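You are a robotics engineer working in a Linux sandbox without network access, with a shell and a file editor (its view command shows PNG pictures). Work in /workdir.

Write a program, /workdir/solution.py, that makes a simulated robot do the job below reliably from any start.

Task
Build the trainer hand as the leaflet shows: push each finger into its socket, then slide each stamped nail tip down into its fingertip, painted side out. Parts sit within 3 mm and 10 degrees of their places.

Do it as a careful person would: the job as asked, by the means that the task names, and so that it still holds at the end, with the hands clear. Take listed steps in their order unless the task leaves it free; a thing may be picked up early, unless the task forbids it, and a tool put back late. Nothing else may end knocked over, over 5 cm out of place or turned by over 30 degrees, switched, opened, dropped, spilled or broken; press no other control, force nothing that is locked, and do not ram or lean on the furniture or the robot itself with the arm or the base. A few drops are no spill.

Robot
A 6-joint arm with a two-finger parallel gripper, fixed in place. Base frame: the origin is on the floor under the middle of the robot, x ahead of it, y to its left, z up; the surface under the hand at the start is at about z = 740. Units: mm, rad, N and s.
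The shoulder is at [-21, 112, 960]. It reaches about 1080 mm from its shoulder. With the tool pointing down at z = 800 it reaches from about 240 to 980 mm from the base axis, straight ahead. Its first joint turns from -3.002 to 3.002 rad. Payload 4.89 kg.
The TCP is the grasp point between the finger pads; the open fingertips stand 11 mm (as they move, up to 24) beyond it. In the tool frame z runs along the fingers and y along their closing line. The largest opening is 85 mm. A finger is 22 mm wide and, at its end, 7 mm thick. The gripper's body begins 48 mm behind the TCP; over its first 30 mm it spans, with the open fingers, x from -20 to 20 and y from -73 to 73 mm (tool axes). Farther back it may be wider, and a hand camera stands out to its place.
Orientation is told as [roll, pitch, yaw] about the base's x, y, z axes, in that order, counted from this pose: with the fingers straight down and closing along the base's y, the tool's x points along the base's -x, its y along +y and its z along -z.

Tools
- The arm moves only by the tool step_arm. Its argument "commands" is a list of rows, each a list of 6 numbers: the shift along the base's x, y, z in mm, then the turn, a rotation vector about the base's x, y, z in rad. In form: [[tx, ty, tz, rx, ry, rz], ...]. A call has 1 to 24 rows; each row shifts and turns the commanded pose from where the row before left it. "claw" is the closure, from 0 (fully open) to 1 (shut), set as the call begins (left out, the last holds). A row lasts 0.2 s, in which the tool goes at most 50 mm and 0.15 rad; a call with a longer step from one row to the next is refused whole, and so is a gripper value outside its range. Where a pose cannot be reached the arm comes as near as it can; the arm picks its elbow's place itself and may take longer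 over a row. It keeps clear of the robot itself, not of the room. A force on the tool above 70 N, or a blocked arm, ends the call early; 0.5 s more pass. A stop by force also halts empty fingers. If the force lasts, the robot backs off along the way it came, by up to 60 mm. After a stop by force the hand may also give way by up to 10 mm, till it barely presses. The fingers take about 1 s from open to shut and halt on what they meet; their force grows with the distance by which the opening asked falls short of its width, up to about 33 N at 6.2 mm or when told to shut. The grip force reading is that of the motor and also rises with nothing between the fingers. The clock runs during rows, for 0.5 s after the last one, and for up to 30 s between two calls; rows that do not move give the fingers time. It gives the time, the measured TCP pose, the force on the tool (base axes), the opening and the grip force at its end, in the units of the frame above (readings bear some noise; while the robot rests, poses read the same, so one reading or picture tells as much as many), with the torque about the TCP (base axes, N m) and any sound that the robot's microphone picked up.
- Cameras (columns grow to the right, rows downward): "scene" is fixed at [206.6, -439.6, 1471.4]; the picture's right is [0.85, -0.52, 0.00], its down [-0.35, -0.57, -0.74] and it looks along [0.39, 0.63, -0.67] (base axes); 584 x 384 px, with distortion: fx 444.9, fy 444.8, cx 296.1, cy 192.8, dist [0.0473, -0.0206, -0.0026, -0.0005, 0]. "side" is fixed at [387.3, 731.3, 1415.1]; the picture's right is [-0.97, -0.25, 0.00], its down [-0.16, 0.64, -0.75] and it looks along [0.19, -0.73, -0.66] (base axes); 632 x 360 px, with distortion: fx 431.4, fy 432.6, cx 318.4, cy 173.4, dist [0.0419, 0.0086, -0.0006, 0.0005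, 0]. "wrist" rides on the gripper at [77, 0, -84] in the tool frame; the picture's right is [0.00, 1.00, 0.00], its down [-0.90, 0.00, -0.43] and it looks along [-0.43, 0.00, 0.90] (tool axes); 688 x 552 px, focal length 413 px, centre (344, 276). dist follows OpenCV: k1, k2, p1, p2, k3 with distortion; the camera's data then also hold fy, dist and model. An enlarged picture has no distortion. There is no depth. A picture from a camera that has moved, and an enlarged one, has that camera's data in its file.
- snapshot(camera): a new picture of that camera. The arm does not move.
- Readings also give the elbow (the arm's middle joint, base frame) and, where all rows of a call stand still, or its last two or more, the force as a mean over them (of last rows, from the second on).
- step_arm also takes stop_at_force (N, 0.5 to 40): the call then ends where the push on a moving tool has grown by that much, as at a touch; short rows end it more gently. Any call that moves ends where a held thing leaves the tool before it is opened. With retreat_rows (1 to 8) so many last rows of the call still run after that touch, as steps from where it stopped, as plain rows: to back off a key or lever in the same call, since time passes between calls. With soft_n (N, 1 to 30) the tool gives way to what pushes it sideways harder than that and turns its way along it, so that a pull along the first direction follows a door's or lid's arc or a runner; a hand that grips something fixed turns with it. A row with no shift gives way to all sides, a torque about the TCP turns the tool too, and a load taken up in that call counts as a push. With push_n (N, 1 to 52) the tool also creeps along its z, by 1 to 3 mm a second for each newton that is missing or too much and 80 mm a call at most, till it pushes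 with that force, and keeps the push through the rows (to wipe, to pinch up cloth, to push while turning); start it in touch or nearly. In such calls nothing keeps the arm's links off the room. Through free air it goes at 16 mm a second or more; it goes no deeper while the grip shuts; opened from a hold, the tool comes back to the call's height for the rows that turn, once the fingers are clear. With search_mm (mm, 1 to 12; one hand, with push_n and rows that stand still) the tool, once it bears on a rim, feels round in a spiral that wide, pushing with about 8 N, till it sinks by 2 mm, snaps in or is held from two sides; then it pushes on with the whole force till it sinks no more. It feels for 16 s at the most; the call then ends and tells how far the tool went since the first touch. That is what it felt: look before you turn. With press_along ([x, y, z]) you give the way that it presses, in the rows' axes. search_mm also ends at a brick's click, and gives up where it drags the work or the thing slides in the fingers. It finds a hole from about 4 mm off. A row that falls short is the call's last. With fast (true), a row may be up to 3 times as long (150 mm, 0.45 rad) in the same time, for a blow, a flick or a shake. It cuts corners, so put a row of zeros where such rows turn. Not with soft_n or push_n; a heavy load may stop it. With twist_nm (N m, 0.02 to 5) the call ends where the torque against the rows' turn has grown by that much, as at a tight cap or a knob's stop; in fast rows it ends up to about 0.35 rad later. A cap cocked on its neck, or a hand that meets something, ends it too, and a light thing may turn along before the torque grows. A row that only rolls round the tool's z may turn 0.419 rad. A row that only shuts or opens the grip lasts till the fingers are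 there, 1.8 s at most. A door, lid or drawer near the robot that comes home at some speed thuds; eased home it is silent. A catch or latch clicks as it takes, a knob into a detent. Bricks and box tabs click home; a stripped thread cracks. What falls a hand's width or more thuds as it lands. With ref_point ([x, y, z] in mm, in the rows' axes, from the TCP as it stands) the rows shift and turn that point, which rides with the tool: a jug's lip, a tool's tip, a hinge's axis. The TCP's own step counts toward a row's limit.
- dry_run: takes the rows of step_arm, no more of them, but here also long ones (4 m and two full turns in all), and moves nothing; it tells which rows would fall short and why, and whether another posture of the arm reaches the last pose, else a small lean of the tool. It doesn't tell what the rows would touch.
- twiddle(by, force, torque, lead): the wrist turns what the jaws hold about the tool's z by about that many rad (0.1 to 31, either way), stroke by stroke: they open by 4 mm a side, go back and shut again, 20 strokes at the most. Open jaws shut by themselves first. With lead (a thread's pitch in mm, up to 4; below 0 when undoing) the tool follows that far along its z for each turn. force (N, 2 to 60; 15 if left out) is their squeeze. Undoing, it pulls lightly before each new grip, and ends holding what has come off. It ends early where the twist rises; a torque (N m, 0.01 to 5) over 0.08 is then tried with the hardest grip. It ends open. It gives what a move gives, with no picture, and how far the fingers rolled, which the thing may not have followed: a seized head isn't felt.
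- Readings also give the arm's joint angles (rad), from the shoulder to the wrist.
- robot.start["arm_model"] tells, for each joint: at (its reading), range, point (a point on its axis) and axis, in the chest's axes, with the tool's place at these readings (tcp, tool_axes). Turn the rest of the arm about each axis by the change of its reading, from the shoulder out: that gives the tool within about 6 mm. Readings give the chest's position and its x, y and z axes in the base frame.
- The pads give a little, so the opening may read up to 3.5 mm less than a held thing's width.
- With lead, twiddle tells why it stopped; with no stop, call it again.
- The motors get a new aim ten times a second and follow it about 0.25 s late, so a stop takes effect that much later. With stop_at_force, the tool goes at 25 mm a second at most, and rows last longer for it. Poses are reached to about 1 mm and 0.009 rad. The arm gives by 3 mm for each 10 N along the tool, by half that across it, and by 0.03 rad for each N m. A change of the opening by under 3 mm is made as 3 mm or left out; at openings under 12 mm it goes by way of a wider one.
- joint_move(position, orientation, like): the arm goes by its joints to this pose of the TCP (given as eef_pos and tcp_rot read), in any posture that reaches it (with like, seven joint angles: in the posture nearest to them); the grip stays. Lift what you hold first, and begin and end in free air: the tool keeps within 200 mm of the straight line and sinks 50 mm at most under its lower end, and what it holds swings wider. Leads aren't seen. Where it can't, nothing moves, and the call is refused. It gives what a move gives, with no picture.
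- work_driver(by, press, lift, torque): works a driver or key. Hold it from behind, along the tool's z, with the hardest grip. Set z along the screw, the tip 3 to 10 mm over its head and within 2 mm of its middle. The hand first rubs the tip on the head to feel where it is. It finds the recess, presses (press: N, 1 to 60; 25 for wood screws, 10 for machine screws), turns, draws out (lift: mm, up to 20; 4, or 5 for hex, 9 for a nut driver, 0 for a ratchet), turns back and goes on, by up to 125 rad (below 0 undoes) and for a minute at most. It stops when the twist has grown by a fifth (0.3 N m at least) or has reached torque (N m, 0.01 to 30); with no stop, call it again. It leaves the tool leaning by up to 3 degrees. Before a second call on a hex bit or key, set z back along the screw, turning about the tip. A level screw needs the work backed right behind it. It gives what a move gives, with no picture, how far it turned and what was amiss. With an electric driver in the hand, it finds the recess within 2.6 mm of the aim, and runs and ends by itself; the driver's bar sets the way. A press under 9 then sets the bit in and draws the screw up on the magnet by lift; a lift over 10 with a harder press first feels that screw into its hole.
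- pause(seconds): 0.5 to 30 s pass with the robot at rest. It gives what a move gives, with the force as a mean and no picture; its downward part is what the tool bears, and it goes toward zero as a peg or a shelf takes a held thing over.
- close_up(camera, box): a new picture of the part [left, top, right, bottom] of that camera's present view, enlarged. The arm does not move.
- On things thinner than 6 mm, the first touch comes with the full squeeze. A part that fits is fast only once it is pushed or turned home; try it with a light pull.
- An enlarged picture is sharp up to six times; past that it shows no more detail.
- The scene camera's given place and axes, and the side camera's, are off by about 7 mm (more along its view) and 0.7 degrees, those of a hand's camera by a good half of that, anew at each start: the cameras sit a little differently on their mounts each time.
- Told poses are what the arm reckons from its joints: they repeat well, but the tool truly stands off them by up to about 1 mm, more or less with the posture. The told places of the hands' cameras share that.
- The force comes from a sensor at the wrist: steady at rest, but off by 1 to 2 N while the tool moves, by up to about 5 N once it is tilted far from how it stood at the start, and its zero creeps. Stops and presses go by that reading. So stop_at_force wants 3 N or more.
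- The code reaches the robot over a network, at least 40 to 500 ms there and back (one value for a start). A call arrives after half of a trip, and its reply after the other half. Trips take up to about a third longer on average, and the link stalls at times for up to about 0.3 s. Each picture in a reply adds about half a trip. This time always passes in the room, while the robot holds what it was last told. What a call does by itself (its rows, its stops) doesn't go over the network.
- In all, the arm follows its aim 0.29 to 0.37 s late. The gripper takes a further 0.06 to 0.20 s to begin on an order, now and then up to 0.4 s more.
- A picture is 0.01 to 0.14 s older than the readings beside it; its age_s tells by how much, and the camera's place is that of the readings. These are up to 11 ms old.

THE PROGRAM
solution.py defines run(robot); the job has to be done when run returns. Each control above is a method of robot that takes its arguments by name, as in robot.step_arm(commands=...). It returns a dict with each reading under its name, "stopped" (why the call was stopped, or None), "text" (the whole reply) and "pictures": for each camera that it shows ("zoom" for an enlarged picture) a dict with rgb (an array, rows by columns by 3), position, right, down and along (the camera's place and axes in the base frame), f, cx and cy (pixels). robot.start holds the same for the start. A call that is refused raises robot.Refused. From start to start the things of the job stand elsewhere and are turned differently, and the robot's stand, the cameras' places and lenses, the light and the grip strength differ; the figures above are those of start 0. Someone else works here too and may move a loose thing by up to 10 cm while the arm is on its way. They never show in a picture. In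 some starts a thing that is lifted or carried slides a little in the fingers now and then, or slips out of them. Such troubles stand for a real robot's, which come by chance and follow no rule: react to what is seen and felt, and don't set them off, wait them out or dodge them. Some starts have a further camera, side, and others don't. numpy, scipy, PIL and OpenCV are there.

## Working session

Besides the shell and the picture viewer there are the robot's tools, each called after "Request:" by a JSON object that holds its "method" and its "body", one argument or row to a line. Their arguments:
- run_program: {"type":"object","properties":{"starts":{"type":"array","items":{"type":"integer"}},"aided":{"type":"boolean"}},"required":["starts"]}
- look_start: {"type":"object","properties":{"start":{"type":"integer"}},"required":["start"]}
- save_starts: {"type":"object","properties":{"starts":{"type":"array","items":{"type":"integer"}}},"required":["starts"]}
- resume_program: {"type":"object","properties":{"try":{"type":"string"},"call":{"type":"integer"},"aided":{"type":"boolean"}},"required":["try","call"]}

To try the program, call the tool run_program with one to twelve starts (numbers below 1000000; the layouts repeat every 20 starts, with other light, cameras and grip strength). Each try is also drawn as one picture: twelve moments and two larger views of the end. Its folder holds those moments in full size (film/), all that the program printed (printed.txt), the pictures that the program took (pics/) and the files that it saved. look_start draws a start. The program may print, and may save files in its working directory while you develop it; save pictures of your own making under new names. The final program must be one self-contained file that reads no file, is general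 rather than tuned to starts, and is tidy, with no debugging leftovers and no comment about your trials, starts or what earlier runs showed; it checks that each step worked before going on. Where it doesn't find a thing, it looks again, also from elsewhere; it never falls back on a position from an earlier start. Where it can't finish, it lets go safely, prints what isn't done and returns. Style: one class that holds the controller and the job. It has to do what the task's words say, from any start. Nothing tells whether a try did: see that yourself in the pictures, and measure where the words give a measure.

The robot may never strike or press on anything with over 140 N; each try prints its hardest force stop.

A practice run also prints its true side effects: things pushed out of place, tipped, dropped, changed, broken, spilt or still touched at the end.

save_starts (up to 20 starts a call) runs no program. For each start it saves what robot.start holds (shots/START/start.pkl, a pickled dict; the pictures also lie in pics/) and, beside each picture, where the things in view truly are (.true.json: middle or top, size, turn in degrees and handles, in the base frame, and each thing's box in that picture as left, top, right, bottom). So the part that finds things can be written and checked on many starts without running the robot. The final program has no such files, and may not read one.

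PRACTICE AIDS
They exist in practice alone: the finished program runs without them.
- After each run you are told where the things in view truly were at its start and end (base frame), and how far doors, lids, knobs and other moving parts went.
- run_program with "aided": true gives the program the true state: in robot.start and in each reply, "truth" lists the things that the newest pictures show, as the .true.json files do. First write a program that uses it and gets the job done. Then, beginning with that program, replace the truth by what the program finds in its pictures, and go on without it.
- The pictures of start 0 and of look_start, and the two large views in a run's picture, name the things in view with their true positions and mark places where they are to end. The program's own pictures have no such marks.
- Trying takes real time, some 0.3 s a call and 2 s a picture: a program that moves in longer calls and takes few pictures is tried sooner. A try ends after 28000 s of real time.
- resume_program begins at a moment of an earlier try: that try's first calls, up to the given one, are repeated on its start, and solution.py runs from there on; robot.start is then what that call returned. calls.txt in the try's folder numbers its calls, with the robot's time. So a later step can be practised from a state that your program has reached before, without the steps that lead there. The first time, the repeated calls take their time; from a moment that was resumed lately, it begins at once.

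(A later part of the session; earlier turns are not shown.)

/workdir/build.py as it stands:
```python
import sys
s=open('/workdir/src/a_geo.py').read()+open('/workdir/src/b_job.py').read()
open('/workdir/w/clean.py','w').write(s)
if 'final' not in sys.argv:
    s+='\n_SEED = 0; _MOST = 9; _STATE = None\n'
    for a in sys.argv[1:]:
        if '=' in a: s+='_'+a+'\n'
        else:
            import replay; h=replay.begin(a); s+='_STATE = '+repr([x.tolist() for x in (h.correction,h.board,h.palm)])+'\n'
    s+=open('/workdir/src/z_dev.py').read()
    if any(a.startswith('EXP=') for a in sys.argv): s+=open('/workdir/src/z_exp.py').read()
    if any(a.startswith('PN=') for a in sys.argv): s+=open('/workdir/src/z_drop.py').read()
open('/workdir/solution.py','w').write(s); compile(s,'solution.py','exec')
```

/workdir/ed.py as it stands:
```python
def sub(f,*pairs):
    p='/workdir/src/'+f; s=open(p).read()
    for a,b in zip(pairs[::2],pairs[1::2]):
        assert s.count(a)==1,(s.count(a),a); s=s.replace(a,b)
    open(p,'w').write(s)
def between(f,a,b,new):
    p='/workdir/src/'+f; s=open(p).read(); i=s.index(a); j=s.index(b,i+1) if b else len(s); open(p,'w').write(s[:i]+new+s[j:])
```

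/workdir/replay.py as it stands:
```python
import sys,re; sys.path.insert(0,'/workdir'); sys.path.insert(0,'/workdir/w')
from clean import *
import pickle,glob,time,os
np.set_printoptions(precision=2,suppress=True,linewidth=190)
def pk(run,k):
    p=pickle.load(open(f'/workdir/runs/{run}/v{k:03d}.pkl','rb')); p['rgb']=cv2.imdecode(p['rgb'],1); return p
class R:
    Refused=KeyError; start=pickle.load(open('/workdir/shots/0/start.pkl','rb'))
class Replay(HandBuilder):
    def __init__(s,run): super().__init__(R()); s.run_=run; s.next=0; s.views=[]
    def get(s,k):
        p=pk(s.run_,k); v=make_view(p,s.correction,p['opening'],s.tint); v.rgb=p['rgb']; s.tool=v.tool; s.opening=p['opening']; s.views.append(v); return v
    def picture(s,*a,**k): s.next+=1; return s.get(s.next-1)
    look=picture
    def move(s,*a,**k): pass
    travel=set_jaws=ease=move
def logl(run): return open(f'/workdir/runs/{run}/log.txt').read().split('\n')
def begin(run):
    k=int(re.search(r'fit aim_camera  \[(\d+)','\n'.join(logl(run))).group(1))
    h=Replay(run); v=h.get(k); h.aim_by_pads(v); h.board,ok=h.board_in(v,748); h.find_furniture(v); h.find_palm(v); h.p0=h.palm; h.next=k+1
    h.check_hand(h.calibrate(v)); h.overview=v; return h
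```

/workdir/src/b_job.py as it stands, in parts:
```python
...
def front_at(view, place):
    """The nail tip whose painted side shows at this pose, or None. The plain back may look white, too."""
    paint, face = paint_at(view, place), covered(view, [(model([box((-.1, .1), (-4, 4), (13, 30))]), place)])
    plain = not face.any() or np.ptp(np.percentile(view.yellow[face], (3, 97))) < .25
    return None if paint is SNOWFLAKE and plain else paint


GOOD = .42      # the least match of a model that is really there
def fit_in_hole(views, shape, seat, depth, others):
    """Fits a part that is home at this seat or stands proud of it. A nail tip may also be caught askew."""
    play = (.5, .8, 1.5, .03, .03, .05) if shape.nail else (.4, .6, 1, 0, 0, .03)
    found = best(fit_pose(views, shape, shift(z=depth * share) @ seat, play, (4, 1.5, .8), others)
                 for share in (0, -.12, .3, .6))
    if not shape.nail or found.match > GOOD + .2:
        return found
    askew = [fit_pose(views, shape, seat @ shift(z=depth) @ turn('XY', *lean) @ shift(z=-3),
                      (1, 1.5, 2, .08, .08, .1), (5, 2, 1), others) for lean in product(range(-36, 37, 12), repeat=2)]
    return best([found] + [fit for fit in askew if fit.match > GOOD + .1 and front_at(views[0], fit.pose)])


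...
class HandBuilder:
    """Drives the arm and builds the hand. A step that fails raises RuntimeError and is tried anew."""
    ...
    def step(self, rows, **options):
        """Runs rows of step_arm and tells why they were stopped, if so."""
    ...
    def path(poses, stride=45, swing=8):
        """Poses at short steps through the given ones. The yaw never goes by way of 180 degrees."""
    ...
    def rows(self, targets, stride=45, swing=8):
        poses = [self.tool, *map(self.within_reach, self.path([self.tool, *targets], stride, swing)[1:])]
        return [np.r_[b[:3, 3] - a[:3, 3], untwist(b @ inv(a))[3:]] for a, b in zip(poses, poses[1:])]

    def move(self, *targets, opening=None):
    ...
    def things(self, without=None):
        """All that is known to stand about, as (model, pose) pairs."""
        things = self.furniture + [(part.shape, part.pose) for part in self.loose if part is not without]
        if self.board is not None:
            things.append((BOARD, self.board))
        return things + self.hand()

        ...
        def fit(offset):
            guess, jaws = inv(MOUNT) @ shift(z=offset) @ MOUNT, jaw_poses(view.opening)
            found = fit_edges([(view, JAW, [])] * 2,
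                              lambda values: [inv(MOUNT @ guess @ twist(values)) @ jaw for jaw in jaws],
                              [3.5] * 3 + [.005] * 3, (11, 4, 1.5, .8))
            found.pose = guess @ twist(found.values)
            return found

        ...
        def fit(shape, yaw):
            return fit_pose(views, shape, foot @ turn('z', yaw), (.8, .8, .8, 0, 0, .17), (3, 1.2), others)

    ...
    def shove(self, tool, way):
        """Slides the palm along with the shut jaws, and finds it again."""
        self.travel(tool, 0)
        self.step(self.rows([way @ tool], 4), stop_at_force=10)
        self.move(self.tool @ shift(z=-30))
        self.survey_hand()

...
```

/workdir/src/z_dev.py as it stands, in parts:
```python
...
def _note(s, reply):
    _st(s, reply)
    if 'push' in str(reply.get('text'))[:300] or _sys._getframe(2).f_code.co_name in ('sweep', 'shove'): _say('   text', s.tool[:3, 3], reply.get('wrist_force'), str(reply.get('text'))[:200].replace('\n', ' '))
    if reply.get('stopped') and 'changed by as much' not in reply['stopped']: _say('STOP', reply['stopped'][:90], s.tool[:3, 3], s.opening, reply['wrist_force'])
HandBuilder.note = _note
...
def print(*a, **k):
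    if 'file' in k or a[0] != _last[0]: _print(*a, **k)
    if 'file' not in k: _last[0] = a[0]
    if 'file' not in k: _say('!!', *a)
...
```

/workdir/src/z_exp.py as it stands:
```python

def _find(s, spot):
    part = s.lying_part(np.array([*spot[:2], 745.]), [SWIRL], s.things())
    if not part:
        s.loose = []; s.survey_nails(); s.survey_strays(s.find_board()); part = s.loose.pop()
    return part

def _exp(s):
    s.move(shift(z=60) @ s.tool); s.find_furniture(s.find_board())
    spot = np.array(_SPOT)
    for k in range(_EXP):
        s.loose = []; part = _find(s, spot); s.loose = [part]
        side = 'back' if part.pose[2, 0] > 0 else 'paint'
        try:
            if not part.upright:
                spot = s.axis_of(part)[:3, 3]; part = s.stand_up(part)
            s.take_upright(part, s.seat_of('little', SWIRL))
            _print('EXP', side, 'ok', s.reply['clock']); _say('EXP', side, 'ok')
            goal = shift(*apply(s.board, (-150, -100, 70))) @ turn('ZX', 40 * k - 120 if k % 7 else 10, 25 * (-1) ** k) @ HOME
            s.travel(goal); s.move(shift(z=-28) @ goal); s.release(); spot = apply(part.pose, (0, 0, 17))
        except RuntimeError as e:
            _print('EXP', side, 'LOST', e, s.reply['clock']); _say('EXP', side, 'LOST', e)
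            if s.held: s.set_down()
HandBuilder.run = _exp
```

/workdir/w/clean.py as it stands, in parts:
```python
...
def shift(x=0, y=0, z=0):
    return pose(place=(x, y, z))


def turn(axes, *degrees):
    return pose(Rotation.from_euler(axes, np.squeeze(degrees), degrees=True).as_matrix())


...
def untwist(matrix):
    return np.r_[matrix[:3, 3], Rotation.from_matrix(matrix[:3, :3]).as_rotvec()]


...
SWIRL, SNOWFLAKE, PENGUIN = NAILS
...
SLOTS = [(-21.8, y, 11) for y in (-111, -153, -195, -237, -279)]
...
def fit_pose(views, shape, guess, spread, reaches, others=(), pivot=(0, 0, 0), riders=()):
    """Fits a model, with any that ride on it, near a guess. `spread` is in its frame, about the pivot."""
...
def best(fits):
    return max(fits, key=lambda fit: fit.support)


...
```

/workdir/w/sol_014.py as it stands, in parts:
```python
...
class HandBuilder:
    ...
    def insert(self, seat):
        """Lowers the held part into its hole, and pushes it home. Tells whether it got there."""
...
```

Request:
{"method": "resume_program", "body": {
  "try": "048_start87",
  "call": 213
}}

```text
start 87: the program ran to its end; ended at 839 s after 156 calls; force stops 0; side effects: none; picture: runs/051_start87/film.png
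truly, at the start (base frame, mm): trainer long finger middle [725.0, 364.0, 798.0], turned -76.0 degrees; trainer thumb middle [815.0, 432.0, 750.0], turned 74.0 degrees; trainer medium finger middle [725.0, 280.0, 791.0], turned -112.0 degrees; trainer little finger middle [725.0, 238.0, 784.0], turned -82.0 degrees; trainer medium finger middle [725.0, 196.0, 791.0], turned -65.0 degrees; blue swirl nail tip middle [723.0, -31.0, 765.0], turned -90.0 degrees; white snowflake nail tip middle [723.0, -73.0, 765.0], turned -90.0 degrees; blue swirl nail tip middle [723.0, -115.0, 765.0], turned -90.0 degrees; teal penguin nail tip middle [723.0, -157.0, 765.0], turned -90.0 degrees; blue swirl nail tip middle [723.0, -199.0, 765.0], turned -90.0 degrees; trainer palm middle [745.0, 81.0, 798.0], turned -90.0 degrees
truly, at the end (base frame, mm): trainer long finger middle [745.0, 88.0, 882.0], turned -90.0 degrees; trainer thumb middle [745.0, 144.0, 829.0], turned -90.0 degrees; trainer medium finger middle [745.0, 62.0, 875.0], turned -90.0 degrees; trainer little finger middle [746.0, 37.0, 868.0], turned -90.0 degrees; trainer medium finger middle [746.0, 114.0, 875.0], turned -90.0 degrees; blue swirl nail tip middle [740.0, 114.0, 920.0], turned -90.0 degrees; white snowflake nail tip middle [740.0, 62.0, 920.0], turned -91.0 degrees; blue swirl nail tip middle [740.0, 87.0, 934.0], turned -90.0 degrees; teal penguin nail tip middle [746.0, 151.0, 868.0], turned -68.0 degrees; blue swirl nail tip middle [740.0, 36.0, 906.0], turned -90.0 degrees; trainer palm middle [745.0, 81.0, 798.0], turned -90.0 degrees; blue parts board middle [745.0, 80.0, 752.0], turned -90.0 degrees; trainer hand leaflet middle [1031.0, 200.0, 873.0], turned -81.0 degrees
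Setback: row 11 steps farther than a row can; nothing moved
Setback: row 9 steps farther than a row can; nothing moved
Setback: row 11 steps farther than a row can; nothing moved
Not done: the teal penguin nail tip (thumb)
clock 839.1 real 509 cpu 56 pictures 47
```

Request:
{"method": "resume_program", "body": {
  "try": "050_start87",
  "call": 230
}}

```text
start 87: the program ran to its end; ended at 1105 s after 240 calls; force stops 0; side effects: none; picture: runs/052_start87/film.png
truly, at the start (base frame, mm): trainer long finger middle [725.0, 364.0, 798.0], turned -76.0 degrees; trainer thumb middle [815.0, 432.0, 750.0], turned 74.0 degrees; trainer medium finger middle [725.0, 280.0, 791.0], turned -112.0 degrees; trainer little finger middle [725.0, 238.0, 784.0], turned -82.0 degrees; trainer medium finger middle [725.0, 196.0, 791.0], turned -65.0 degrees; blue swirl nail tip middle [723.0, -31.0, 765.0], turned -90.0 degrees; white snowflake nail tip middle [723.0, -73.0, 765.0], turned -90.0 degrees; blue swirl nail tip middle [723.0, -115.0, 765.0], turned -90.0 degrees; teal penguin nail tip middle [723.0, -157.0, 765.0], turned -90.0 degrees; blue swirl nail tip middle [723.0, -199.0, 765.0], turned -90.0 degrees; trainer palm middle [745.0, 81.0, 798.0], turned -90.0 degrees
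truly, at the end (base frame, mm): trainer long finger middle [745.0, 79.0, 882.0], turned -90.0 degrees; trainer thumb middle [745.0, 135.0, 829.0], turned -89.0 degrees; trainer medium finger middle [745.0, 53.0, 875.0], turned -90.0 degrees; trainer little finger middle [745.0, 28.0, 868.0], turned -90.0 degrees; trainer medium finger middle [745.0, 104.0, 875.0], turned -90.0 degrees; blue swirl nail tip middle [739.0, 105.0, 920.0], turned -90.0 degrees; white snowflake nail tip middle [739.0, 53.0, 920.0], turned -90.0 degrees; blue swirl nail tip middle [739.0, 79.0, 934.0], turned -90.0 degrees; teal penguin nail tip middle [739.0, 135.0, 862.0], turned -89.0 degrees; blue swirl nail tip middle [740.0, 27.0, 906.0], turned -90.0 degrees; trainer palm middle [745.0, 72.0, 798.0], turned -90.0 degrees; blue parts board middle [745.0, 80.0, 752.0], turned -90.0 degrees
Setback: the teal penguin nail tip is not where it was put
Setback: the jaws met something on their way to the teal penguin nail tip
clock 1104.6 real 966 cpu 61 pictures 52
```

```bash
cd /workdir; grep -v '   fit\|   best\|   white' runs/051_start87/log.txt | cut -c1-230 | head -60; echo; grep -v '   fit\|   best\|   white\|picture' runs/052_start87/log.txt | cut -c1-230 | head -30
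```

```text
[492] picture 0 look [ 722.99   82.66 1153.68]
[495] picture 1 look [ 693.69   88.28 1028.88]
[500] picture 2 look [713.65 191.11 976.32]
[507] picture 3 look [ 586.28 -113.44  928.69]
[507] survey [746.09  81.99 748.36] 0.1 [745.83  76.7  748.5 ] 0.5 [('teal p', [1.0, 70.0, 120.0], 52, 44, -0.5)] missing []
[507] !! Setback: row 11 steps farther than a row can; nothing moved
[514] picture 4 look [ 723.47   82.05 1154.27]
[518] picture 5 look [ 693.17   88.11 1028.27]
[523] picture 6 look [712.94 191.23 976.11]
[529] picture 7 look [ 586.34 -113.09  928.67]
[529] survey [746.36  82.17 748.36] 0.2 [745.83  76.67 748.49] 0.5 [('teal p', [0.0, 70.0, 120.0], 53, 44, -0.5)] missing []
[529] !! Setback: row 9 steps farther than a row can; nothing moved
[537] picture 8 look [ 722.54   82.38 1153.91]
[540] picture 9 look [ 693.63   88.54 1028.72]
[545] picture 10 look [713.2  191.68 975.77]
[552] picture 11 look [ 586.83 -112.78  928.74]
[552] survey [746.08  82.05 748.36] 0.1 [745.86  76.82 748.51] 0.5 [('teal p', [1.0, 70.0, 121.0], 53, 44, -0.5)] missing []
[552] !! Setback: row 9 steps farther than a row can; nothing moved
[560] picture 12 look [ 722.7    81.74 1153.53]
[562] picture 13 look [ 693.97   88.22 1028.85]
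[568] picture 14 look [713.51 191.36 976.54]
[574] picture 15 look [ 586.12 -113.05  928.26]
[574] survey [746.25  82.07 748.36] 0.1 [745.93  76.48 748.49] 0.5 [('teal p', [1.0, 70.0, 120.0], 53, 44, -0.5)] missing []
[574] !! Setback: row 9 steps farther than a row can; nothing moved
[582] picture 16 look [ 723.09   82.22 1153.88]
[585] picture 17 look [ 693.43   88.25 1028.82]
[590] picture 18 look [713.08 191.48 975.88]
[597] picture 19 look [ 586.77 -112.58  928.47]
[597] survey [746.2   82.22 748.36] 0.1 [745.78  76.65 748.51] 0.5 [('teal p', [0.0, 70.0, 120.0], 53, 44, -0.5)] missing []
[597] !! Setback: row 9 steps farther than a row can; nothing moved
[605] picture 20 look [ 723.73   81.69 1153.54]
[608] picture 21 look [ 692.9    89.1  1028.69]
[613] picture 22 look [714.22 190.71 976.26]
[620] picture 23 look [ 585.78 -113.16  928.3 ]
[620] survey [746.13  81.83 748.36] 0.1 [745.91  76.8  748.54] 0.5 [('teal p', [1.0, 71.0, 120.0], 53, 44, -0.5)] missing []
[620] !! Setback: row 9 steps farther than a row can; nothing moved
[628] picture 24 look [ 723.07   82.07 1153.55]
[631] picture 25 look [ 693.05   88.03 1028.79]
[636] picture 26 look [714.44 191.45 976.45]
[643] picture 27 look [ 585.65 -112.98  928.24]
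[643] survey [746.01  81.94 748.36] 0.2 [745.99  76.49 748.53] 0.5 [('teal p', [1.0, 70.0, 120.0], 53, 44, -0.5)] missing []
[643] !! Setback: row 9 steps farther than a row can; nothing moved
[651] picture 28 look [ 722.8    82.06 1154.09]
[654] picture 29 look [ 692.91   88.06 1028.6 ]
[659] picture 30 look [713.67 191.88 975.95]
[666] picture 31 look [ 586.44 -113.93  929.  ]
[666] survey [746.07  82.11 748.36] 0.1 [745.83  76.65 748.51] 0.5 [('teal p', [1.0, 70.0, 120.0], 52, 44, -0.5)] missing []
[666] !! Setback: row 11 steps farther than a row can; nothing moved
[674] picture 32 look [ 723.13   82.26 1153.3 ]
[676] picture 33 look [ 693.47   88.21 1029.28]
[682] picture 34 look [713.7  191.17 975.74]
[689] picture 35 look [ 586.2  -113.32  928.8 ]
[689] survey [746.23  81.9  748.36] 0.1 [745.82  76.68 748.47] 0.5 [('teal p', [0.0, 70.0, 121.0], 52, 44, -0.5)] missing []
[700] picture 36 take_upright [ 725.82 -113.3   817.6 ]
[705]    feel 5 None [ 723.64 -113.77  790.19] [0.4, 0.7, 0.5] 13.9 foot 
[708] grasped blue swirl nail tip 3.2 3.1 [0.17 0.41 0.47]
[713] picture 37 fit_part [740.24  88.89 998.63]
[713]    grip  [-0.47 -0.04 -0.23  0.01 -0.26 -0.14]
[726]    feel 6 stopped in row 18: the force on the tool changed by as much as was asked; the commanded pose now lies on the row's line, as far along as the tool got [741.23  88.43 959.19] [1.1, 0.4, 1.0] 3.2 foot [741.39  89.06 9
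[726] insert True [740.98  89.   917.49] [0.41 0.06 0.14]

[569] survey [746.37  82.   748.36] 0.1 [745.96  76.7  748.51] 0.3 [('teal p', [12.0, 91.0, 2.0], -156, 0, 1.0)] missing []
[596] shoved [745.38 182.19 821.49] [  0.12 -21.61  -0.  ] [745.52  73.74 748.52] 0.39502744218452673 [746.22  82.13 748.36]
[632] shoved [744.79 179.23 821.49] [  0.13 -18.47  -0.  ] [745.9   70.51 748.26] 0.3280478944277501 [746.44  82.02 748.36]
[640] sweep [765.82 192.7  772.42] [-0.43  0.47 -0.77] [ 0.79 -0.21 -0.57] [25.32 -6.71  0.  ]
[668] shoved [745.29 176.   821.23] [  0.09 -15.39  -0.  ] [745.73  67.78 748.08] 0.37826750550353205 [746.24  82.22 748.36]
[677] sweep [738.58 169.16 773.98] [-0.29 -0.34 -0.89] [ 0.95  0.   -0.31] [75.91  0.18  0.  ]
[695]    feel 3.5 stopped in row 18: the force on the tool changed by as much as was asked; the commanded pose now lies on the row's line, as far along as the tool got [737.91 169.02 774.08] [1.5, -0.3, 2.9] 0.0 foot 
[706] !! Setback: the teal penguin nail tip is not where it was put
[732] survey [746.22  82.01 748.36] 0.1 [745.7   67.84 748.13] 0.4 [('teal p', [33.0, 102.0, 2.0], -31, 0, 1.0)] missing []
[732] sweep [776.94 180.89 771.04] [-0.29 -0.5  -0.82] [ 0.41  0.71 -0.57] [15.77 27.46  0.  ]
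[749]    feel 3.5 stopped in row 18: the force on the tool changed by as much as was asked; the commanded pose now lies on the row's line, as far along as the tool got [776.71 180.56 770.85] [0.8, -0.6, 3.3] 0.0 foot 
[782]    feel 3.5 None [786.51 201.54 770.46] [0.2, 0.5, 3.5] 41.5 foot 
[785] grasped teal penguin nail tip 33.9 34 [ 0.63  0.01 -2.12]
[805]    feel 4 stopped in row 14: the force on the tool changed by as much as was asked; the commanded pose now lies on the row's line, as far along as the tool got [ 659.11 -132.96  773.06] [0.7, 0.7, 0.8] 33.9 foot [ 642.2  -13
[832]    feel 3.5 stopped in row 15: the force on the tool changed by as much as was asked; the commanded pose now lies on the row's line, as far along as the tool got [ 671.7  -133.66  773.36] [3.0, 0.4, 1.6] 21.2 foot 
[834] !! Setback: the jaws met something on their way to the teal penguin nail tip
[859] survey [746.16  81.91 748.36] 0.1 [745.71  67.71 748.22] 0.4 [('teal p', [-87.0, -216.0, -1.0], 1, 23, 0.9)] missing []
[876]    feel 3.5 None [ 667.52 -133.36  767.75] [2.9, 0.1, 1.7] 20.3 foot 
[879] grasped teal penguin nail tip 12.8 13.0 [0.01 0.61 0.87]
[885]    grip  [ 0.01 -0.04 -0.1  -0.02  0.08  0.28]
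[896]    feel 4 stopped in row 9: the force on the tool changed by as much as was asked; the commanded pose now lies on the row's line, as far along as the tool got [ 708.82 -155.76  788.06] [0.8, -0.4, 0.2] 12.8 foot [ 724.8  -15
[896] insert True [ 724.24 -155.29  748.49] [ 0.55 -0.54  7.1 ]
[919]    feel 5 None [ 725.61 -159.87  790.57] [0.7, 0.3, 1.0] 14.5 foot 
[922] grasped teal penguin nail tip 3.2 3.1 [-0.17  0.07  0.1 ]
[936]    grip  [-0.38  0.06 -0.22 -0.06 -0.28 -0.05]
[949]    feel 6 stopped in row 19: the force on the tool changed by as much as was asked; the commanded pose now lies on the row's line, as far along as the tool got [740.72 140.42 887.36] [0.9, 0.2, 1.6] 3.2 foot [740.64 136.62 8
[949] insert True [740.55 136.66 845.2 ] [ 0.09 -0.03  0.19]
[951]    feel 8 stopped in row 8: the force on the tool changed by as much as was asked; the commanded pose now lies on the row's line, as far along as the tool got [740.72 140.42 887.36] [0.9, 0.2, 1.7] 3.2 foot [740.64 136.62 84
[951] pushed [ 0.09 -0.03  0.19]
[956] == DONE thumb teal penguin nail tip
```

```bash
cd /workdir; python - <<'E'
from ed import *
sub('b_job.py', """        return [np.r_[b[:3, 3] - a[:3, 3], untwist(b @ inv(a))[3:]] for a, b in zip(poses, poses[1:])]
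""", """        rows = []
        for a, b in zip(poses, poses[1:]):
            row = np.r_[b[:3, 3] - a[:3, 3], untwist(b @ inv(a))[3:]]
            count = 1 + int(max(norm(row[:3]) / stride, np.degrees(norm(row[3:])) / swing) / 1.06)
            rows += [row / count] * count
        return rows
""")
sub('z_dev.py', "_sys._getframe(2).f_code.co_name in ('sweep', 'shove')", "_sys._getframe(2).f_back and _sys._getframe(3).f_code.co_name in ('sweep', 'shove')")
E
python build.py 048_start87 SEED=6; sed -n '240,262p' runs/052_start87/calls.txt; python - <<'E'
import cv2,glob,numpy as np
im=[cv2.imread(f'/workdir/runs/051_start87/o00{k}.jpg') for k in (1,2)]
cv2.imwrite('/workdir/w/m.png',np.hstack(im))
E
```

```text
240 561.5 s step_arm
241 561.9 s snapshot
242 565.2 s step_arm
243 565.6 s close_up
244 569.0 s step_arm
245 569.5 s close_up
246 574.1 s dry_run
247 579.0 s step_arm
248 583.0 s step_arm
249 584.6 s step_arm
250 586.3 s step_arm
251 589.3 s step_arm
252 593.4 s step_arm
253 593.8 s snapshot
254 596.5 s step_arm
255 596.8 s close_up
256 602.3 s step_arm
257 602.7 s close_up
258 605.4 s step_arm
259 605.8 s close_up
260 610.1 s dry_run
261 614.1 s step_arm
262 618.0 s step_arm
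```

View /workdir/w/m.png

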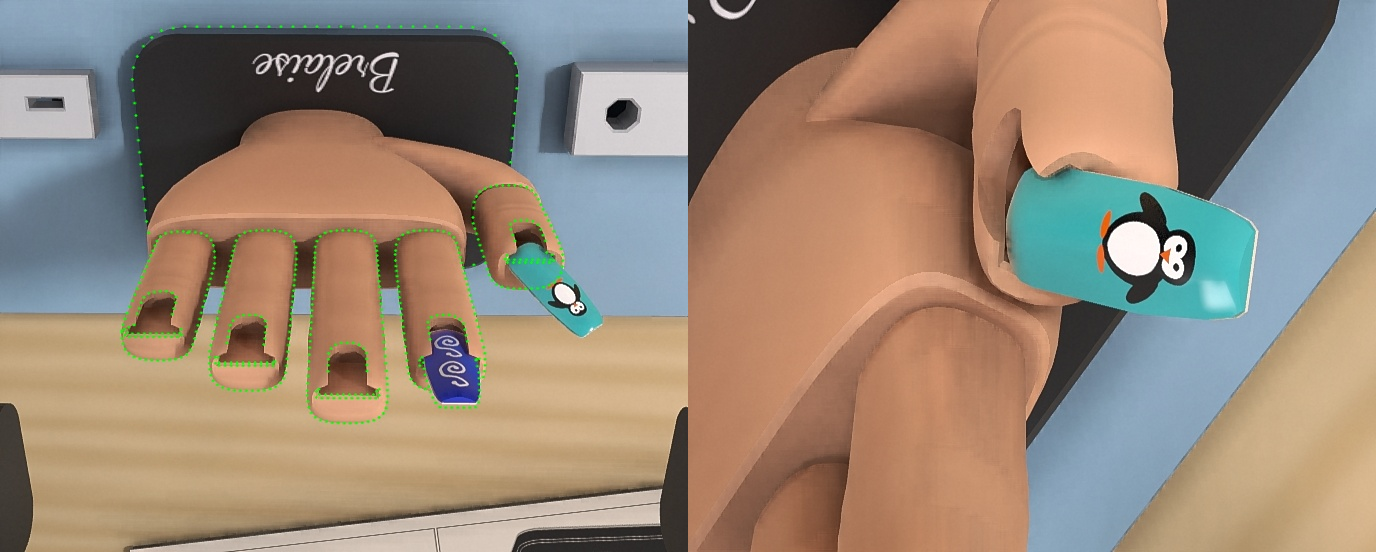

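Request:
{"method": "resume_program", "body": {
  "try": "048_start87",
  "call": 213
}}

```text
start 87: the program ran to its end; ended at 821 s after 140 calls; force stops 0; side effects: none; picture: runs/053_start87/film.png
truly, at the start (base frame, mm): trainer long finger middle [725.0, 364.0, 798.0], turned -76.0 degrees; trainer thumb middle [815.0, 432.0, 750.0], turned 74.0 degrees; trainer medium finger middle [725.0, 280.0, 791.0], turned -112.0 degrees; trainer little finger middle [725.0, 238.0, 784.0], turned -82.0 degrees; trainer medium finger middle [725.0, 196.0, 791.0], turned -65.0 degrees; blue swirl nail tip middle [723.0, -31.0, 765.0], turned -90.0 degrees; white snowflake nail tip middle [723.0, -73.0, 765.0], turned -90.0 degrees; blue swirl nail tip middle [723.0, -115.0, 765.0], turned -90.0 degrees; teal penguin nail tip middle [723.0, -157.0, 765.0], turned -90.0 degrees; blue swirl nail tip middle [723.0, -199.0, 765.0], turned -90.0 degrees; trainer palm middle [745.0, 81.0, 798.0], turned -90.0 degrees
truly, at the end (base frame, mm): trainer long finger middle [745.0, 88.0, 882.0], turned -90.0 degrees; trainer thumb middle [746.0, 144.0, 829.0], turned -90.0 degrees; trainer medium finger middle [746.0, 62.0, 875.0], turned -90.0 degrees; trainer little finger middle [746.0, 37.0, 868.0], turned -90.0 degrees; trainer medium finger middle [746.0, 114.0, 875.0], turned -90.0 degrees; blue swirl nail tip middle [740.0, 114.0, 920.0], turned -90.0 degrees; white snowflake nail tip middle [741.0, 62.0, 920.0], turned -90.0 degrees; blue swirl nail tip middle [740.0, 87.0, 934.0], turned -90.0 degrees; teal penguin nail tip middle [740.0, 144.0, 862.0], turned -90.0 degrees; blue swirl nail tip middle [740.0, 36.0, 906.0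], turned -90.0 degrees; trainer palm middle [745.0, 81.0, 798.0], turned -90.0 degrees; blue parts board middle [745.0, 80.0, 752.0], turned -90.0 degrees
Setback: the arm did not get there (None)
clock 821.1 real 494 cpu 24 pictures 29
```

```bash
cd /workdir; grep -v '   fit\|   best\|   white\|picture' runs/053_start87/log.txt | cut -c1-200 | head -16; cat >> src/z_dev.py <<'E'
_sh = HandBuilder.shove
def _shove(s, tool, way):
    _sh(s, tool, way)
    if _MOST == 1: raise SystemExit
HandBuilder.shove = _shove
E
python build.py 048_start87 SEED=6 MOST=1
```

```text
[506] survey [746.05  82.02 748.36] 0.1 [745.89  76.79 748.53] 0.5 [('teal p', [1.0, 70.0, 120.0], 53, 44, -0.5)] missing []
[521] !! Setback: the arm did not get there (None)
[544] survey [746.25  81.94 748.36] 0.1 [745.98  76.75 748.61] 0.6 [('teal p', [1.0, 71.0, 120.0], 54, 44, -0.5)] missing []
[561]    feel 5 None [752.34 170.55 886.52] [1.6, -1.4, 3.0] 13.9 foot 
[564] grasped teal penguin nail tip 3.2 3.1 [ 0.2  -4.35 -0.14]
[565] !! Setback: the arm did not get there (None)
[592]    grip  [ 0.44 -0.02  0.91  0.02  0.27 -0.  ]
[603]    feel 4 stopped in row 12: the force on the tool changed by as much as was asked; the commanded pose now lies on the row's line, as far along as the tool got [ 724.22 -151.43  792.17] [0.7, 0.
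[603] insert True [ 724.49 -155.06  748.37] [-0.17 -0.14  0.49]
[624] survey [746.09  81.94 748.36] 0.1 [745.82  76.64 748.53] 0.1 [] missing []
[640]    feel 5 None [ 723.51 -150.43  790.47] [0.0, 0.2, 0.6] 14.5 foot 
[643] grasped teal penguin nail tip 3.2 3.1 [0.46 0.12 0.03]
[653]    grip  [ 0.    0.02  0.08  0.01 -0.17 -0.08]
[666]    feel 6 stopped in row 19: the force on the tool changed by as much as was asked; the commanded pose now lies on the row's line, as far along as the tool got [741.02 150.25 887.57] [0.5, 0.5, 
[666] insert True [741.07 145.65 845.47] [ 0.05  0.14 -0.21]
[668]    feel 8 stopped in row 8: the force on the tool changed by as much as was asked; the commanded pose now lies on the row's line, as far along as the tool got [741.02 150.15 887.57] [0.8, 0.3, 1
```

Request:
{"method": "resume_program", "body": {
  "try": "050_start87",
  "call": 230
}}

```text
start 87: the program ran to its end; ended at 595 s after 25 calls; force stops 0; side effects: none; picture: runs/054_start87/film.png
truly, at the start (base frame, mm): trainer long finger middle [725.0, 364.0, 798.0], turned -76.0 degrees; trainer thumb middle [815.0, 432.0, 750.0], turned 74.0 degrees; trainer medium finger middle [725.0, 280.0, 791.0], turned -112.0 degrees; trainer little finger middle [725.0, 238.0, 784.0], turned -82.0 degrees; trainer medium finger middle [725.0, 196.0, 791.0], turned -65.0 degrees; blue swirl nail tip middle [723.0, -31.0, 765.0], turned -90.0 degrees; white snowflake nail tip middle [723.0, -73.0, 765.0], turned -90.0 degrees; blue swirl nail tip middle [723.0, -115.0, 765.0], turned -90.0 degrees; teal penguin nail tip middle [723.0, -157.0, 765.0], turned -90.0 degrees; blue swirl nail tip middle [723.0, -199.0, 765.0], turned -90.0 degrees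; trainer palm middle [745.0, 81.0, 798.0], turned -90.0 degrees
truly, at the end (base frame, mm): trainer long finger middle [746.0, 84.0, 882.0], turned -91.0 degrees; trainer thumb middle [745.0, 141.0, 829.0], turned -90.0 degrees; trainer medium finger middle [746.0, 58.0, 875.0], turned -90.0 degrees; trainer little finger middle [746.0, 33.0, 868.0], turned -90.0 degrees; trainer medium finger middle [746.0, 110.0, 875.0], turned -90.0 degrees; blue swirl nail tip middle [740.0, 110.0, 920.0], turned -90.0 degrees; white snowflake nail tip middle [723.0, -73.0, 765.0], turned -90.0 degrees; blue swirl nail tip middle [723.0, -115.0, 765.0], turned -90.0 degrees; teal penguin nail tip middle [757.0, 172.0, 750.0], turned -66.0 degrees; blue swirl nail tip middle [723.0, -199.0, 765.0], turned -90.0 degrees; trainer palm middle [745.0, 77.0, 798.0], turned -90.0 degrees; blue parts board middle [745.0, 80.0, 752.0], turned -90.0 degrees; trainer hand leaflet middle [1031.0, 200.0, 873.0], turned -81.0 degrees
clock 594.7 real 80 cpu 15 pictures 9
```

```bash
cd /workdir; grep -v '   fit\|   best\|   white\|picture' runs/054_start87/log.txt | cut -c1-400 | head -16
```

```text
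[568] survey [746.34  81.71 748.36] 0.1 [745.95  76.85 748.5 ] 0.3 [('teal p', [12.0, 91.0, 2.0], -156, 0, 1.0)] missing []
[583]    text [744.96 177.91 821.54] [-0.4, -1.0, 1.2] clock: 582.9 eef_pos: [744.4, 177.1, 821.4] tcp_rot: [-0.002, -0.431, -1.56] wrist_force: [-0.4, -1.0, 1.2] ft_torque: [0.22, 0.0, 0.01] opening: 0.0 grasp_force: 30.2 joint angles: [0.204, 0.775, 0.0
[595] shoved [745.38 182.34 821.47] [  0.12 -22.04  -0.  ] [746.01  72.83 748.41] 0.2568102400159931 [746.13  81.97 748.36]
```

```bash
cd /workdir; python - <<'E'
from ed import *
sub('b_job.py', "self.step(self.rows([way @ tool], 4), stop_at_force=10)", "self.step(self.rows([way @ tool], 4), stop_at_force=20)")
sub('z_dev.py', "str(reply.get('text'))[:200].replace('\\n', ' ')", "reply.get('stopped')")
E
python build.py 048_start87 SEED=6
```

```text
(no output)
```

Request:
{"method": "resume_program", "body": {
  "try": "050_start87",
  "call": 230
}}

```text
start 87: the program ran to its end; ended at 1338 s after 345 calls; force stops 0; side effects: none; picture: runs/055_start87/film.png
truly, at the start (base frame, mm): trainer long finger middle [725.0, 364.0, 798.0], turned -76.0 degrees; trainer thumb middle [815.0, 432.0, 750.0], turned 74.0 degrees; trainer medium finger middle [725.0, 280.0, 791.0], turned -112.0 degrees; trainer little finger middle [725.0, 238.0, 784.0], turned -82.0 degrees; trainer medium finger middle [725.0, 196.0, 791.0], turned -65.0 degrees; blue swirl nail tip middle [723.0, -31.0, 765.0], turned -90.0 degrees; white snowflake nail tip middle [723.0, -73.0, 765.0], turned -90.0 degrees; blue swirl nail tip middle [723.0, -115.0, 765.0], turned -90.0 degrees; teal penguin nail tip middle [723.0, -157.0, 765.0], turned -90.0 degrees; blue swirl nail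 tip middle [723.0, -199.0, 765.0], turned -90.0 degrees; trainer palm middle [745.0, 81.0, 798.0], turned -90.0 degrees
truly, at the end (base frame, mm): trainer long finger middle [746.0, 73.0, 882.0], turned -91.0 degrees; trainer thumb middle [746.0, 130.0, 829.0], turned -90.0 degrees; trainer medium finger middle [746.0, 48.0, 875.0], turned -90.0 degrees; trainer little finger middle [746.0, 22.0, 868.0], turned -90.0 degrees; trainer medium finger middle [746.0, 99.0, 875.0], turned -90.0 degrees; blue swirl nail tip middle [740.0, 99.0, 920.0], turned -90.0 degrees; white snowflake nail tip middle [741.0, 48.0, 920.0], turned -91.0 degrees; blue swirl nail tip middle [740.0, 73.0, 934.0], turned -91.0 degrees; teal penguin nail tip middle [725.0, -156.0, 765.0], turned 90.0 degrees; blue swirl nail tip middle [740.0, 22.0, 906.0], turned -90.0 degrees; trainer palm middle [746.0, 66.0, 798.0], turned -90.0 degrees; blue parts board middle [745.0, 80.0, 752.0], turned -90.0 degrees
Setback: the teal penguin nail tip slipped out of the jaws
Setback: no teal penguin nail tip is to be seen
Not done: the teal penguin nail tip (thumb)
clock 1337.3 real 970 cpu 93 pictures 119
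```

```bash
cd /workdir; grep -v '   fit\|   best\|   white\|picture' runs/055_start87/log.txt | cut -c1-220 | head -24
```

```text
[568] survey [746.3   81.75 748.36] 0.1 [746.01  76.78 748.54] 0.3 [('teal p', [12.0, 91.0, 2.0], -156, 0, 1.0)] missing []
[584]    text [745.69 163.96 822.58] [-1.7, 8.5, 2.6] None
[597] shoved [745.45 182.27 821.51] [  0.12 -21.93  -0.  ] [746.11  62.3  748.41] 0.029261346787616837 [746.33  82.11 748.36]
[606] sweep [739.06 164.46 772.38] [-0.3  -0.08 -0.95] [-0.92 -0.25  0.31] [54.18 14.64  0.  ]
[626]    feel 3.5 stopped in row 20: the force on the tool changed by as much as was asked; the commanded pose now lies on the row's line, as far along as the tool got [739.3  164.91 771.93] [1.4, 0.6, 2.0] 0.0 foot 
[629]    text [793.2  179.21 772.53] [0.6, 0.0, 1.0] None
[658]    feel 3.5 None [808.89 183.39 770.82] [1.3, 0.7, 3.1] 40.9 foot 
[661] grasped teal penguin nail tip 33.9 34 [ 0.39 -0.53 -2.08]
[686]    feel 4 stopped in row 17: the force on the tool changed by as much as was asked; the commanded pose now lies on the row's line, as far along as the tool got [ 659.79 -133.71  771.32] [0.7, 0.9, 1.0] 33.9 foot [ 
[715]    feel 3.5 None [ 667.91 -131.93  769.91] [2.2, 0.7, 1.6] 20.3 foot 
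[718] grasped teal penguin nail tip 13.3 13.0 [-0.34  0.58 -0.2 ]
[725]    grip  [-0.23 -0.05  0.09 -0.02 -0.17  0.42]
[736]    feel 4 stopped in row 12: the force on the tool changed by as much as was asked; the commanded pose now lies on the row's line, as far along as the tool got [ 707.8  -155.23  783.91] [-0.2, 0.1, 0.1] 13.3 foot [
[736] insert True [ 724.34 -155.29  748.57] [0.06 0.   1.49]
[759]    feel 5 None [ 725.49 -159.44  790.71] [0.5, 0.6, 0.7] 14.5 foot 
[762] grasped teal penguin nail tip 3.2 3.1 [-0.1  -0.49 -0.16]
[763] STOP stopped in row 3: the held thing left the tool; the commanded pose is now the measured one [ 725.29 -159.44  825.71] 0.0 [0.8, 0.9, -0.5]
[763] !! Setback: the teal penguin nail tip slipped out of the jaws
[818] survey [746.25  81.84 748.36] 0.1 [746.34  62.38 748.4 ] 0.0 [] missing ['teal p']
[818] !! Setback: no teal penguin nail tip is to be seen
[875] survey [746.39  82.18 748.36] 0.1 [746.2   62.34 748.43] 0.0 [] missing ['teal p']
[875] !! Setback: no teal penguin nail tip is to be seen
[928] survey [746.53  81.93 748.36] 0.1 [746.23  62.3  748.5 ] 0.1 [] missing ['teal p']
[928] !! Setback: no teal penguin nail tip is to be seen
```

```bash
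cd /workdir; awk '/\[736\] insert/,/\[818\] survey/' runs/055_start87/log.txt | cut -c1-170 | grep -v 'best lying\|fit lying' | head -70
```

```text
[736] insert True [ 724.34 -155.29  748.57] [0.06 0.   1.49]
[744] picture 18 look [ 587.03 -112.69  929.15]
[744]    best fit_in_hole blue swirl nail tip [ 724.92 -155.48  746.39] 0.73
[744]    white stand 18 0.02 [ 724.92 -155.48  746.39]
[744]    best fit_in_hole teal penguin nail tip [ 724.97 -155.17  747.85] 0.67
[754] picture 19 take_upright [ 724.73 -159.21  816.8 ]
[754]    best take_upright teal penguin nail tip [ 724.48 -155.53  748.29] 0.74
[759]    feel 5 None [ 725.49 -159.44  790.71] [0.5, 0.6, 0.7] 14.5 foot 
[762] grasped teal penguin nail tip 3.2 3.1 [-0.1  -0.49 -0.16]
[763] STOP stopped in row 3: the held thing left the tool; the commanded pose is now the measured one [ 725.29 -159.44  825.71] 0.0 [0.8, 0.9, -0.5]
[763] !! Setback: the teal penguin nail tip slipped out of the jaws
[770] picture 20 look [ 723.96   81.43 1153.76]
[770]    fit board_in  [20] [ 0.46  0.22 -0.  ] 0.75 879
[773] picture 21 look [ 693.62   74.41 1028.34]
[773]    fit measure_palm  [21] [-0.23  0.32  0.04 -0.11] 0.57 113
[773]    best fit_in_hole medium finger [746.37 100.73 832.68] 0.63
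[773]    best fit_in_hole thumb [746.63 131.48 797.65] 0.61
[773]    best fit_in_hole long finger [746.6   75.13 832.  ] 0.62
[773]    best fit_in_hole medium finger [746.76  49.59 831.74] 0.62
[773]    best fit_in_hole little finger [746.67  23.88 831.8 ] 0.58
[773]    best fit_in_hole blue swirl nail tip [741.22 100.94 900.96] 0.92
[780] picture 22 look [ 586.47 -113.66  928.87]
[780]    white stand 22 0.17 [724.73 -29.3  747.04]
[780]    best fit_in_hole blue swirl nail tip [724.73 -71.13 747.55] 0.67
[780]    white stand 22 0.68 [724.73 -71.13 747.55]
[780]    best fit_in_hole blue swirl nail tip [ 724.88 -113.22  746.46] 0.9
[780]    white stand 22 0.07 [ 724.98 -154.95  747.8 ]
[780]    best fit_in_hole blue swirl nail tip [ 725.   -197.5   747.04] 0.9
[780]    white stand 22 0.17 [724.73 -29.3  747.04]
[780]    white stand 22 0.07 [ 724.98 -154.95  747.8 ]
[787] picture 23 look [ 773.52  -38.25 1063.63]
[791] picture 24 look [ 773.17  262.04 1063.98]
[795] picture 25 look [ 563.49  -38.65 1063.38]
[799] picture 26 look [ 562.41  261.63 1064.41]
[804] picture 27 look [ 884.67  -60.43 1063.16]
[808] picture 28 look [ 855.39  226.06 1063.89]
[812] picture 29 look [ 721.92  441.57 1063.64]
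[818] picture 30 look [ 723.77 -248.11 1063.73]
[818] survey [746.25  81.84 748.36] 0.1 [746.34  62.38 748.4 ] 0.0 [] missing ['teal p']
```

```bash
cd /workdir; python - <<'E'
import cv2,numpy as np
from replay import *
ims=[pk('055_start87',k)['rgb'][:,:,::-1] for k in (18,22)]
cv2.imwrite('/workdir/w/m.png',np.hstack([cv2.resize(i[150:400,60:500],None,fx=1.7,fy=1.7,interpolation=cv2.INTER_CUBIC) for i in ims]))
E
```

```text
(no output)
```

View /workdir/w/m.png

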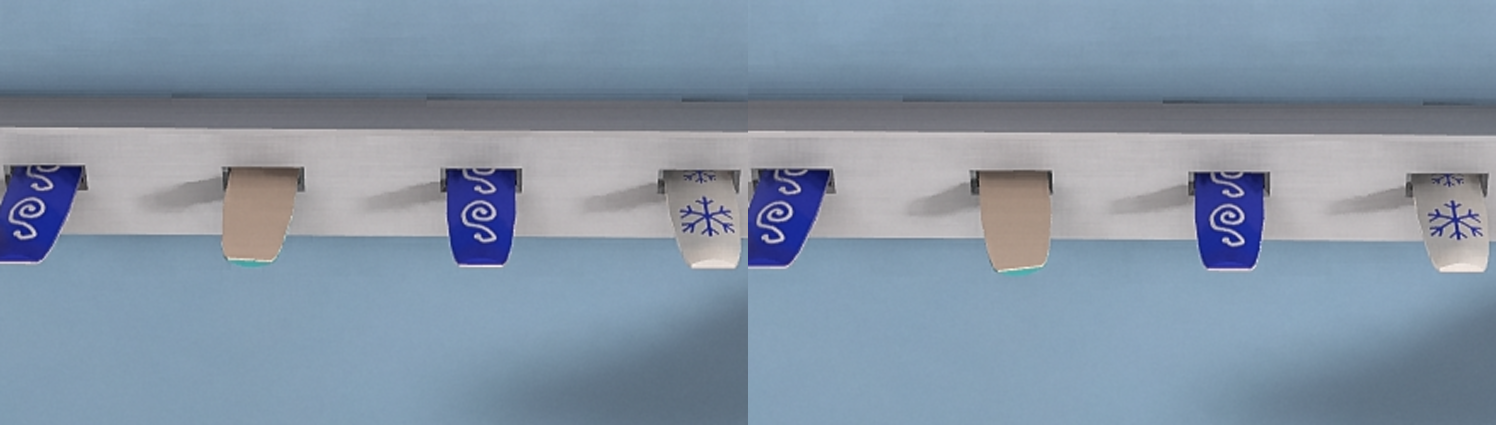

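```bash
cd /workdir; python - <<'E'
from ed import *
sub('b_job.py', """    return best([found] + [fit for fit in askew if fit.match > GOOD + .1 and front_at(views[0], fit.pose)])
""", """    askew += [fit_pose(views, shape, seat @ shift(z=7) @ turn('x', lean) @ shift(z=-7), play, (3, 1.5, .8), others)
              for lean in (-12, -6, 6, 12)]
    return best([found] + [fit for fit in askew if fit.match > GOOD + (.1 if front_at(views[0], fit.pose) else .2)])
""")
E
python build.py; cat > w/t50.py <<'E'
import sys; sys.path.insert(0,'/workdir')
from replay import *
import clean
h=begin('048_start87'); h.run_='055_start87'; h.seated={}; h.loose=[]
for k in (18,22,33):
    try: v=h.get(k)
    except Exception as e: continue
    h.look=lambda *a,**kw: v
    for slot in SLOTS:
        seat=h.board@shift(*slot[:2])
        for s in (seat,seat@turn('z',180)):
            f=fit_in_hole([v],SWIRL,s,11,h.things()); print(k,slot[1],round(f.match,2),untwist(inv(s)@f.pose)*[1,1,1,57,57,57],getattr(front_at(v,f.pose),'name',None))
E
python w/t50.py
```

```text
18 -111 0.09 [-0.02  0.08 -1.4  -0.08 -0.07  0.  ] None
18 -111 0.75 [-1.74 -0.03  8.39 -9.98 39.48  2.06] None
18 -153 0.66 [-0.06 -0.12 -0.7  -0.18 -0.46 -0.19] white snowflake nail tip
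18 -153 0.59 [-0.06  0.35  0.28  0.13 -0.18 -0.01] white snowflake nail tip
18 -195 0.9 [-0.02 -0.15 -1.74  0.01  0.13  0.  ] blue swirl nail tip
18 -195 0.85 [ 0.01  0.14 -0.24 -0.04 -0.08  0.12] blue swirl nail tip
18 -237 0.72 [-0.18 -0.29 -1.34 -0.09 -0.88 -0.67] None
18 -237 0.67 [ 0.04  0.01 -0.35  0.    0.27  0.09] None
18 -279 0.9 [-0.13 -0.31 -1.23  0.29 -0.52  1.74] blue swirl nail tip
18 -279 0.83 [-0.07 -0.15 -0.06 -0.08 -0.31  2.23] blue swirl nail tip
22 -111 0.11 [ 0.02 -0.08 -1.26  0.04  0.05  0.1 ] None
22 -111 0.71 [-1.69 -0.07  8.33 -9.83 39.46  2.31] None
22 -153 0.67 [-0.06 -0.02 -0.65 -0.05 -0.42 -0.11] white snowflake nail tip
22 -153 0.6 [-0.07  0.28  0.32  0.06 -0.22  0.01] white snowflake nail tip
22 -195 0.9 [-0.12 -0.03 -1.29  0.12 -0.42  0.21] blue swirl nail tip
22 -195 0.84 [-0.07  0.07 -0.73 -0.05 -0.55  0.11] blue swirl nail tip
22 -237 0.74 [-0.05 -1.74 -0.33 -9.91 -0.11 -0.22] None
22 -237 0.69 [-0.06  1.61  0.6   9.9  -0.51  0.  ] None
22 -279 0.9 [-0.01 -0.31 -1.57  0.4   0.2   2.14] blue swirl nail tip
22 -279 0.83 [-0.06 -0.2  -0.13  0.06 -0.21  1.83] blue swirl nail tip
33 -111 0.1 [ 0.01 -0.14 -1.32  0.33  0.11  0.22] None
33 -111 0.75 [-1.69  0.02  8.31 -9.63 39.66  2.51] None
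33 -153 0.66 [-0.07 -0.08 -0.71 -0.19 -0.49 -0.29] white snowflake nail tip
33 -153 0.6 [-0.07  0.32  0.33  0.12 -0.2   0.03] white snowflake nail tip
33 -195 0.9 [-0.12 -0.09 -1.33  0.03 -0.46  0.1 ] blue swirl nail tip
33 -195 0.84 [-0.07  0.13 -0.78  0.06 -0.51  0.13] blue swirl nail tip
33 -237 0.73 [-0.06 -1.77 -0.38 -9.91 -0.15 -0.06] None
33 -237 0.69 [-0.05  1.65  0.55  9.94 -0.46  0.01] None
33 -279 0.9 [-0.03 -0.31 -1.68  0.44  0.14  1.71] blue swirl nail tip
33 -279 0.84 [-0.06 -0.2  -0.14 -0.01 -0.22  2.  ] blue swirl nail tip
```

```bash
cd /workdir; python - <<'E'
from ed import *
between('a_geo.py' if 'def fit_in_hole' in open('src/a_geo.py').read() else 'b_job.py', "def fit_in_hole(", "# ---------------------------------------------------------------- the robot and its job", '''def fit_in_hole(views, shape, seat, depth, others):
    """Fits a part that is home at this seat or stands proud of it.

    A nail tip may also lean to one side of its slot, or be caught askew in the slot's mouth.
    """
    play = (.5, .8, 1.5, .03, .03, .05) if shape.nail else (.4, .6, 1, 0, 0, .03)
    found = best(fit_pose(views, shape, shift(z=depth * share) @ seat, play, (4, 1.5, .8), others)
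                 for share in (0, -.12, .3, .6))
    if not shape.nail or found.match > GOOD + .2:
        return found
    leaning = [fit_pose(views, shape, seat @ shift(z=7) @ turn('x', lean) @ shift(z=-7), play, (3, 1.5, .8), others)
               for lean in (-12, -6, 6, 12)]
    askew = [fit_pose(views, shape, seat @ shift(z=depth) @ turn('XY', *lean) @ shift(z=-3),
                      (1, 1.5, 2, .08, .08, .1), (5, 2, 1), others) for lean in product(range(-36, 37, 12), repeat=2)]
    painted = [fit for fit in askew if front_at(views[0], fit.pose)]
    return best([found] + [fit for fit in leaning + painted if fit.match > GOOD + .1])


''')
E
python build.py; python w/t50.py | head -20
```

```text
18 -111 0.09 [-0.02  0.08 -1.4  -0.08 -0.07  0.  ] None
18 -111 0.1 [-0.03  0.18 -1.33 -0.2  -0.08 -0.06] None
18 -153 0.66 [-0.06 -0.12 -0.7  -0.18 -0.46 -0.19] white snowflake nail tip
18 -153 0.59 [-0.06  0.35  0.28  0.13 -0.18 -0.01] white snowflake nail tip
18 -195 0.9 [-0.02 -0.15 -1.74  0.01  0.13  0.  ] blue swirl nail tip
18 -195 0.85 [ 0.01  0.14 -0.24 -0.04 -0.08  0.12] blue swirl nail tip
18 -237 0.72 [-0.18 -0.29 -1.34 -0.09 -0.88 -0.67] None
18 -237 0.67 [ 0.04  0.01 -0.35  0.    0.27  0.09] None
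18 -279 0.9 [-0.13 -0.31 -1.23  0.29 -0.52  1.74] blue swirl nail tip
18 -279 0.83 [-0.07 -0.15 -0.06 -0.08 -0.31  2.23] blue swirl nail tip
22 -111 0.11 [ 0.02 -0.08 -1.26  0.04  0.05  0.1 ] None
22 -111 0.11 [-0.01  0.06 -1.34 -0.08 -0.02 -0.06] None
22 -153 0.67 [-0.06 -0.02 -0.65 -0.05 -0.42 -0.11] white snowflake nail tip
22 -153 0.6 [-0.07  0.28  0.32  0.06 -0.22  0.01] white snowflake nail tip
22 -195 0.9 [-0.12 -0.03 -1.29  0.12 -0.42  0.21] blue swirl nail tip
22 -195 0.84 [-0.07  0.07 -0.73 -0.05 -0.55  0.11] blue swirl nail tip
22 -237 0.74 [-0.05 -1.74 -0.33 -9.91 -0.11 -0.22] None
22 -237 0.69 [-0.06  1.61  0.6   9.9  -0.51  0.  ] None
22 -279 0.9 [-0.01 -0.31 -1.57  0.4   0.2   2.14] blue swirl nail tip
22 -279 0.83 [-0.06 -0.2  -0.13  0.06 -0.21  1.83] blue swirl nail tip
```

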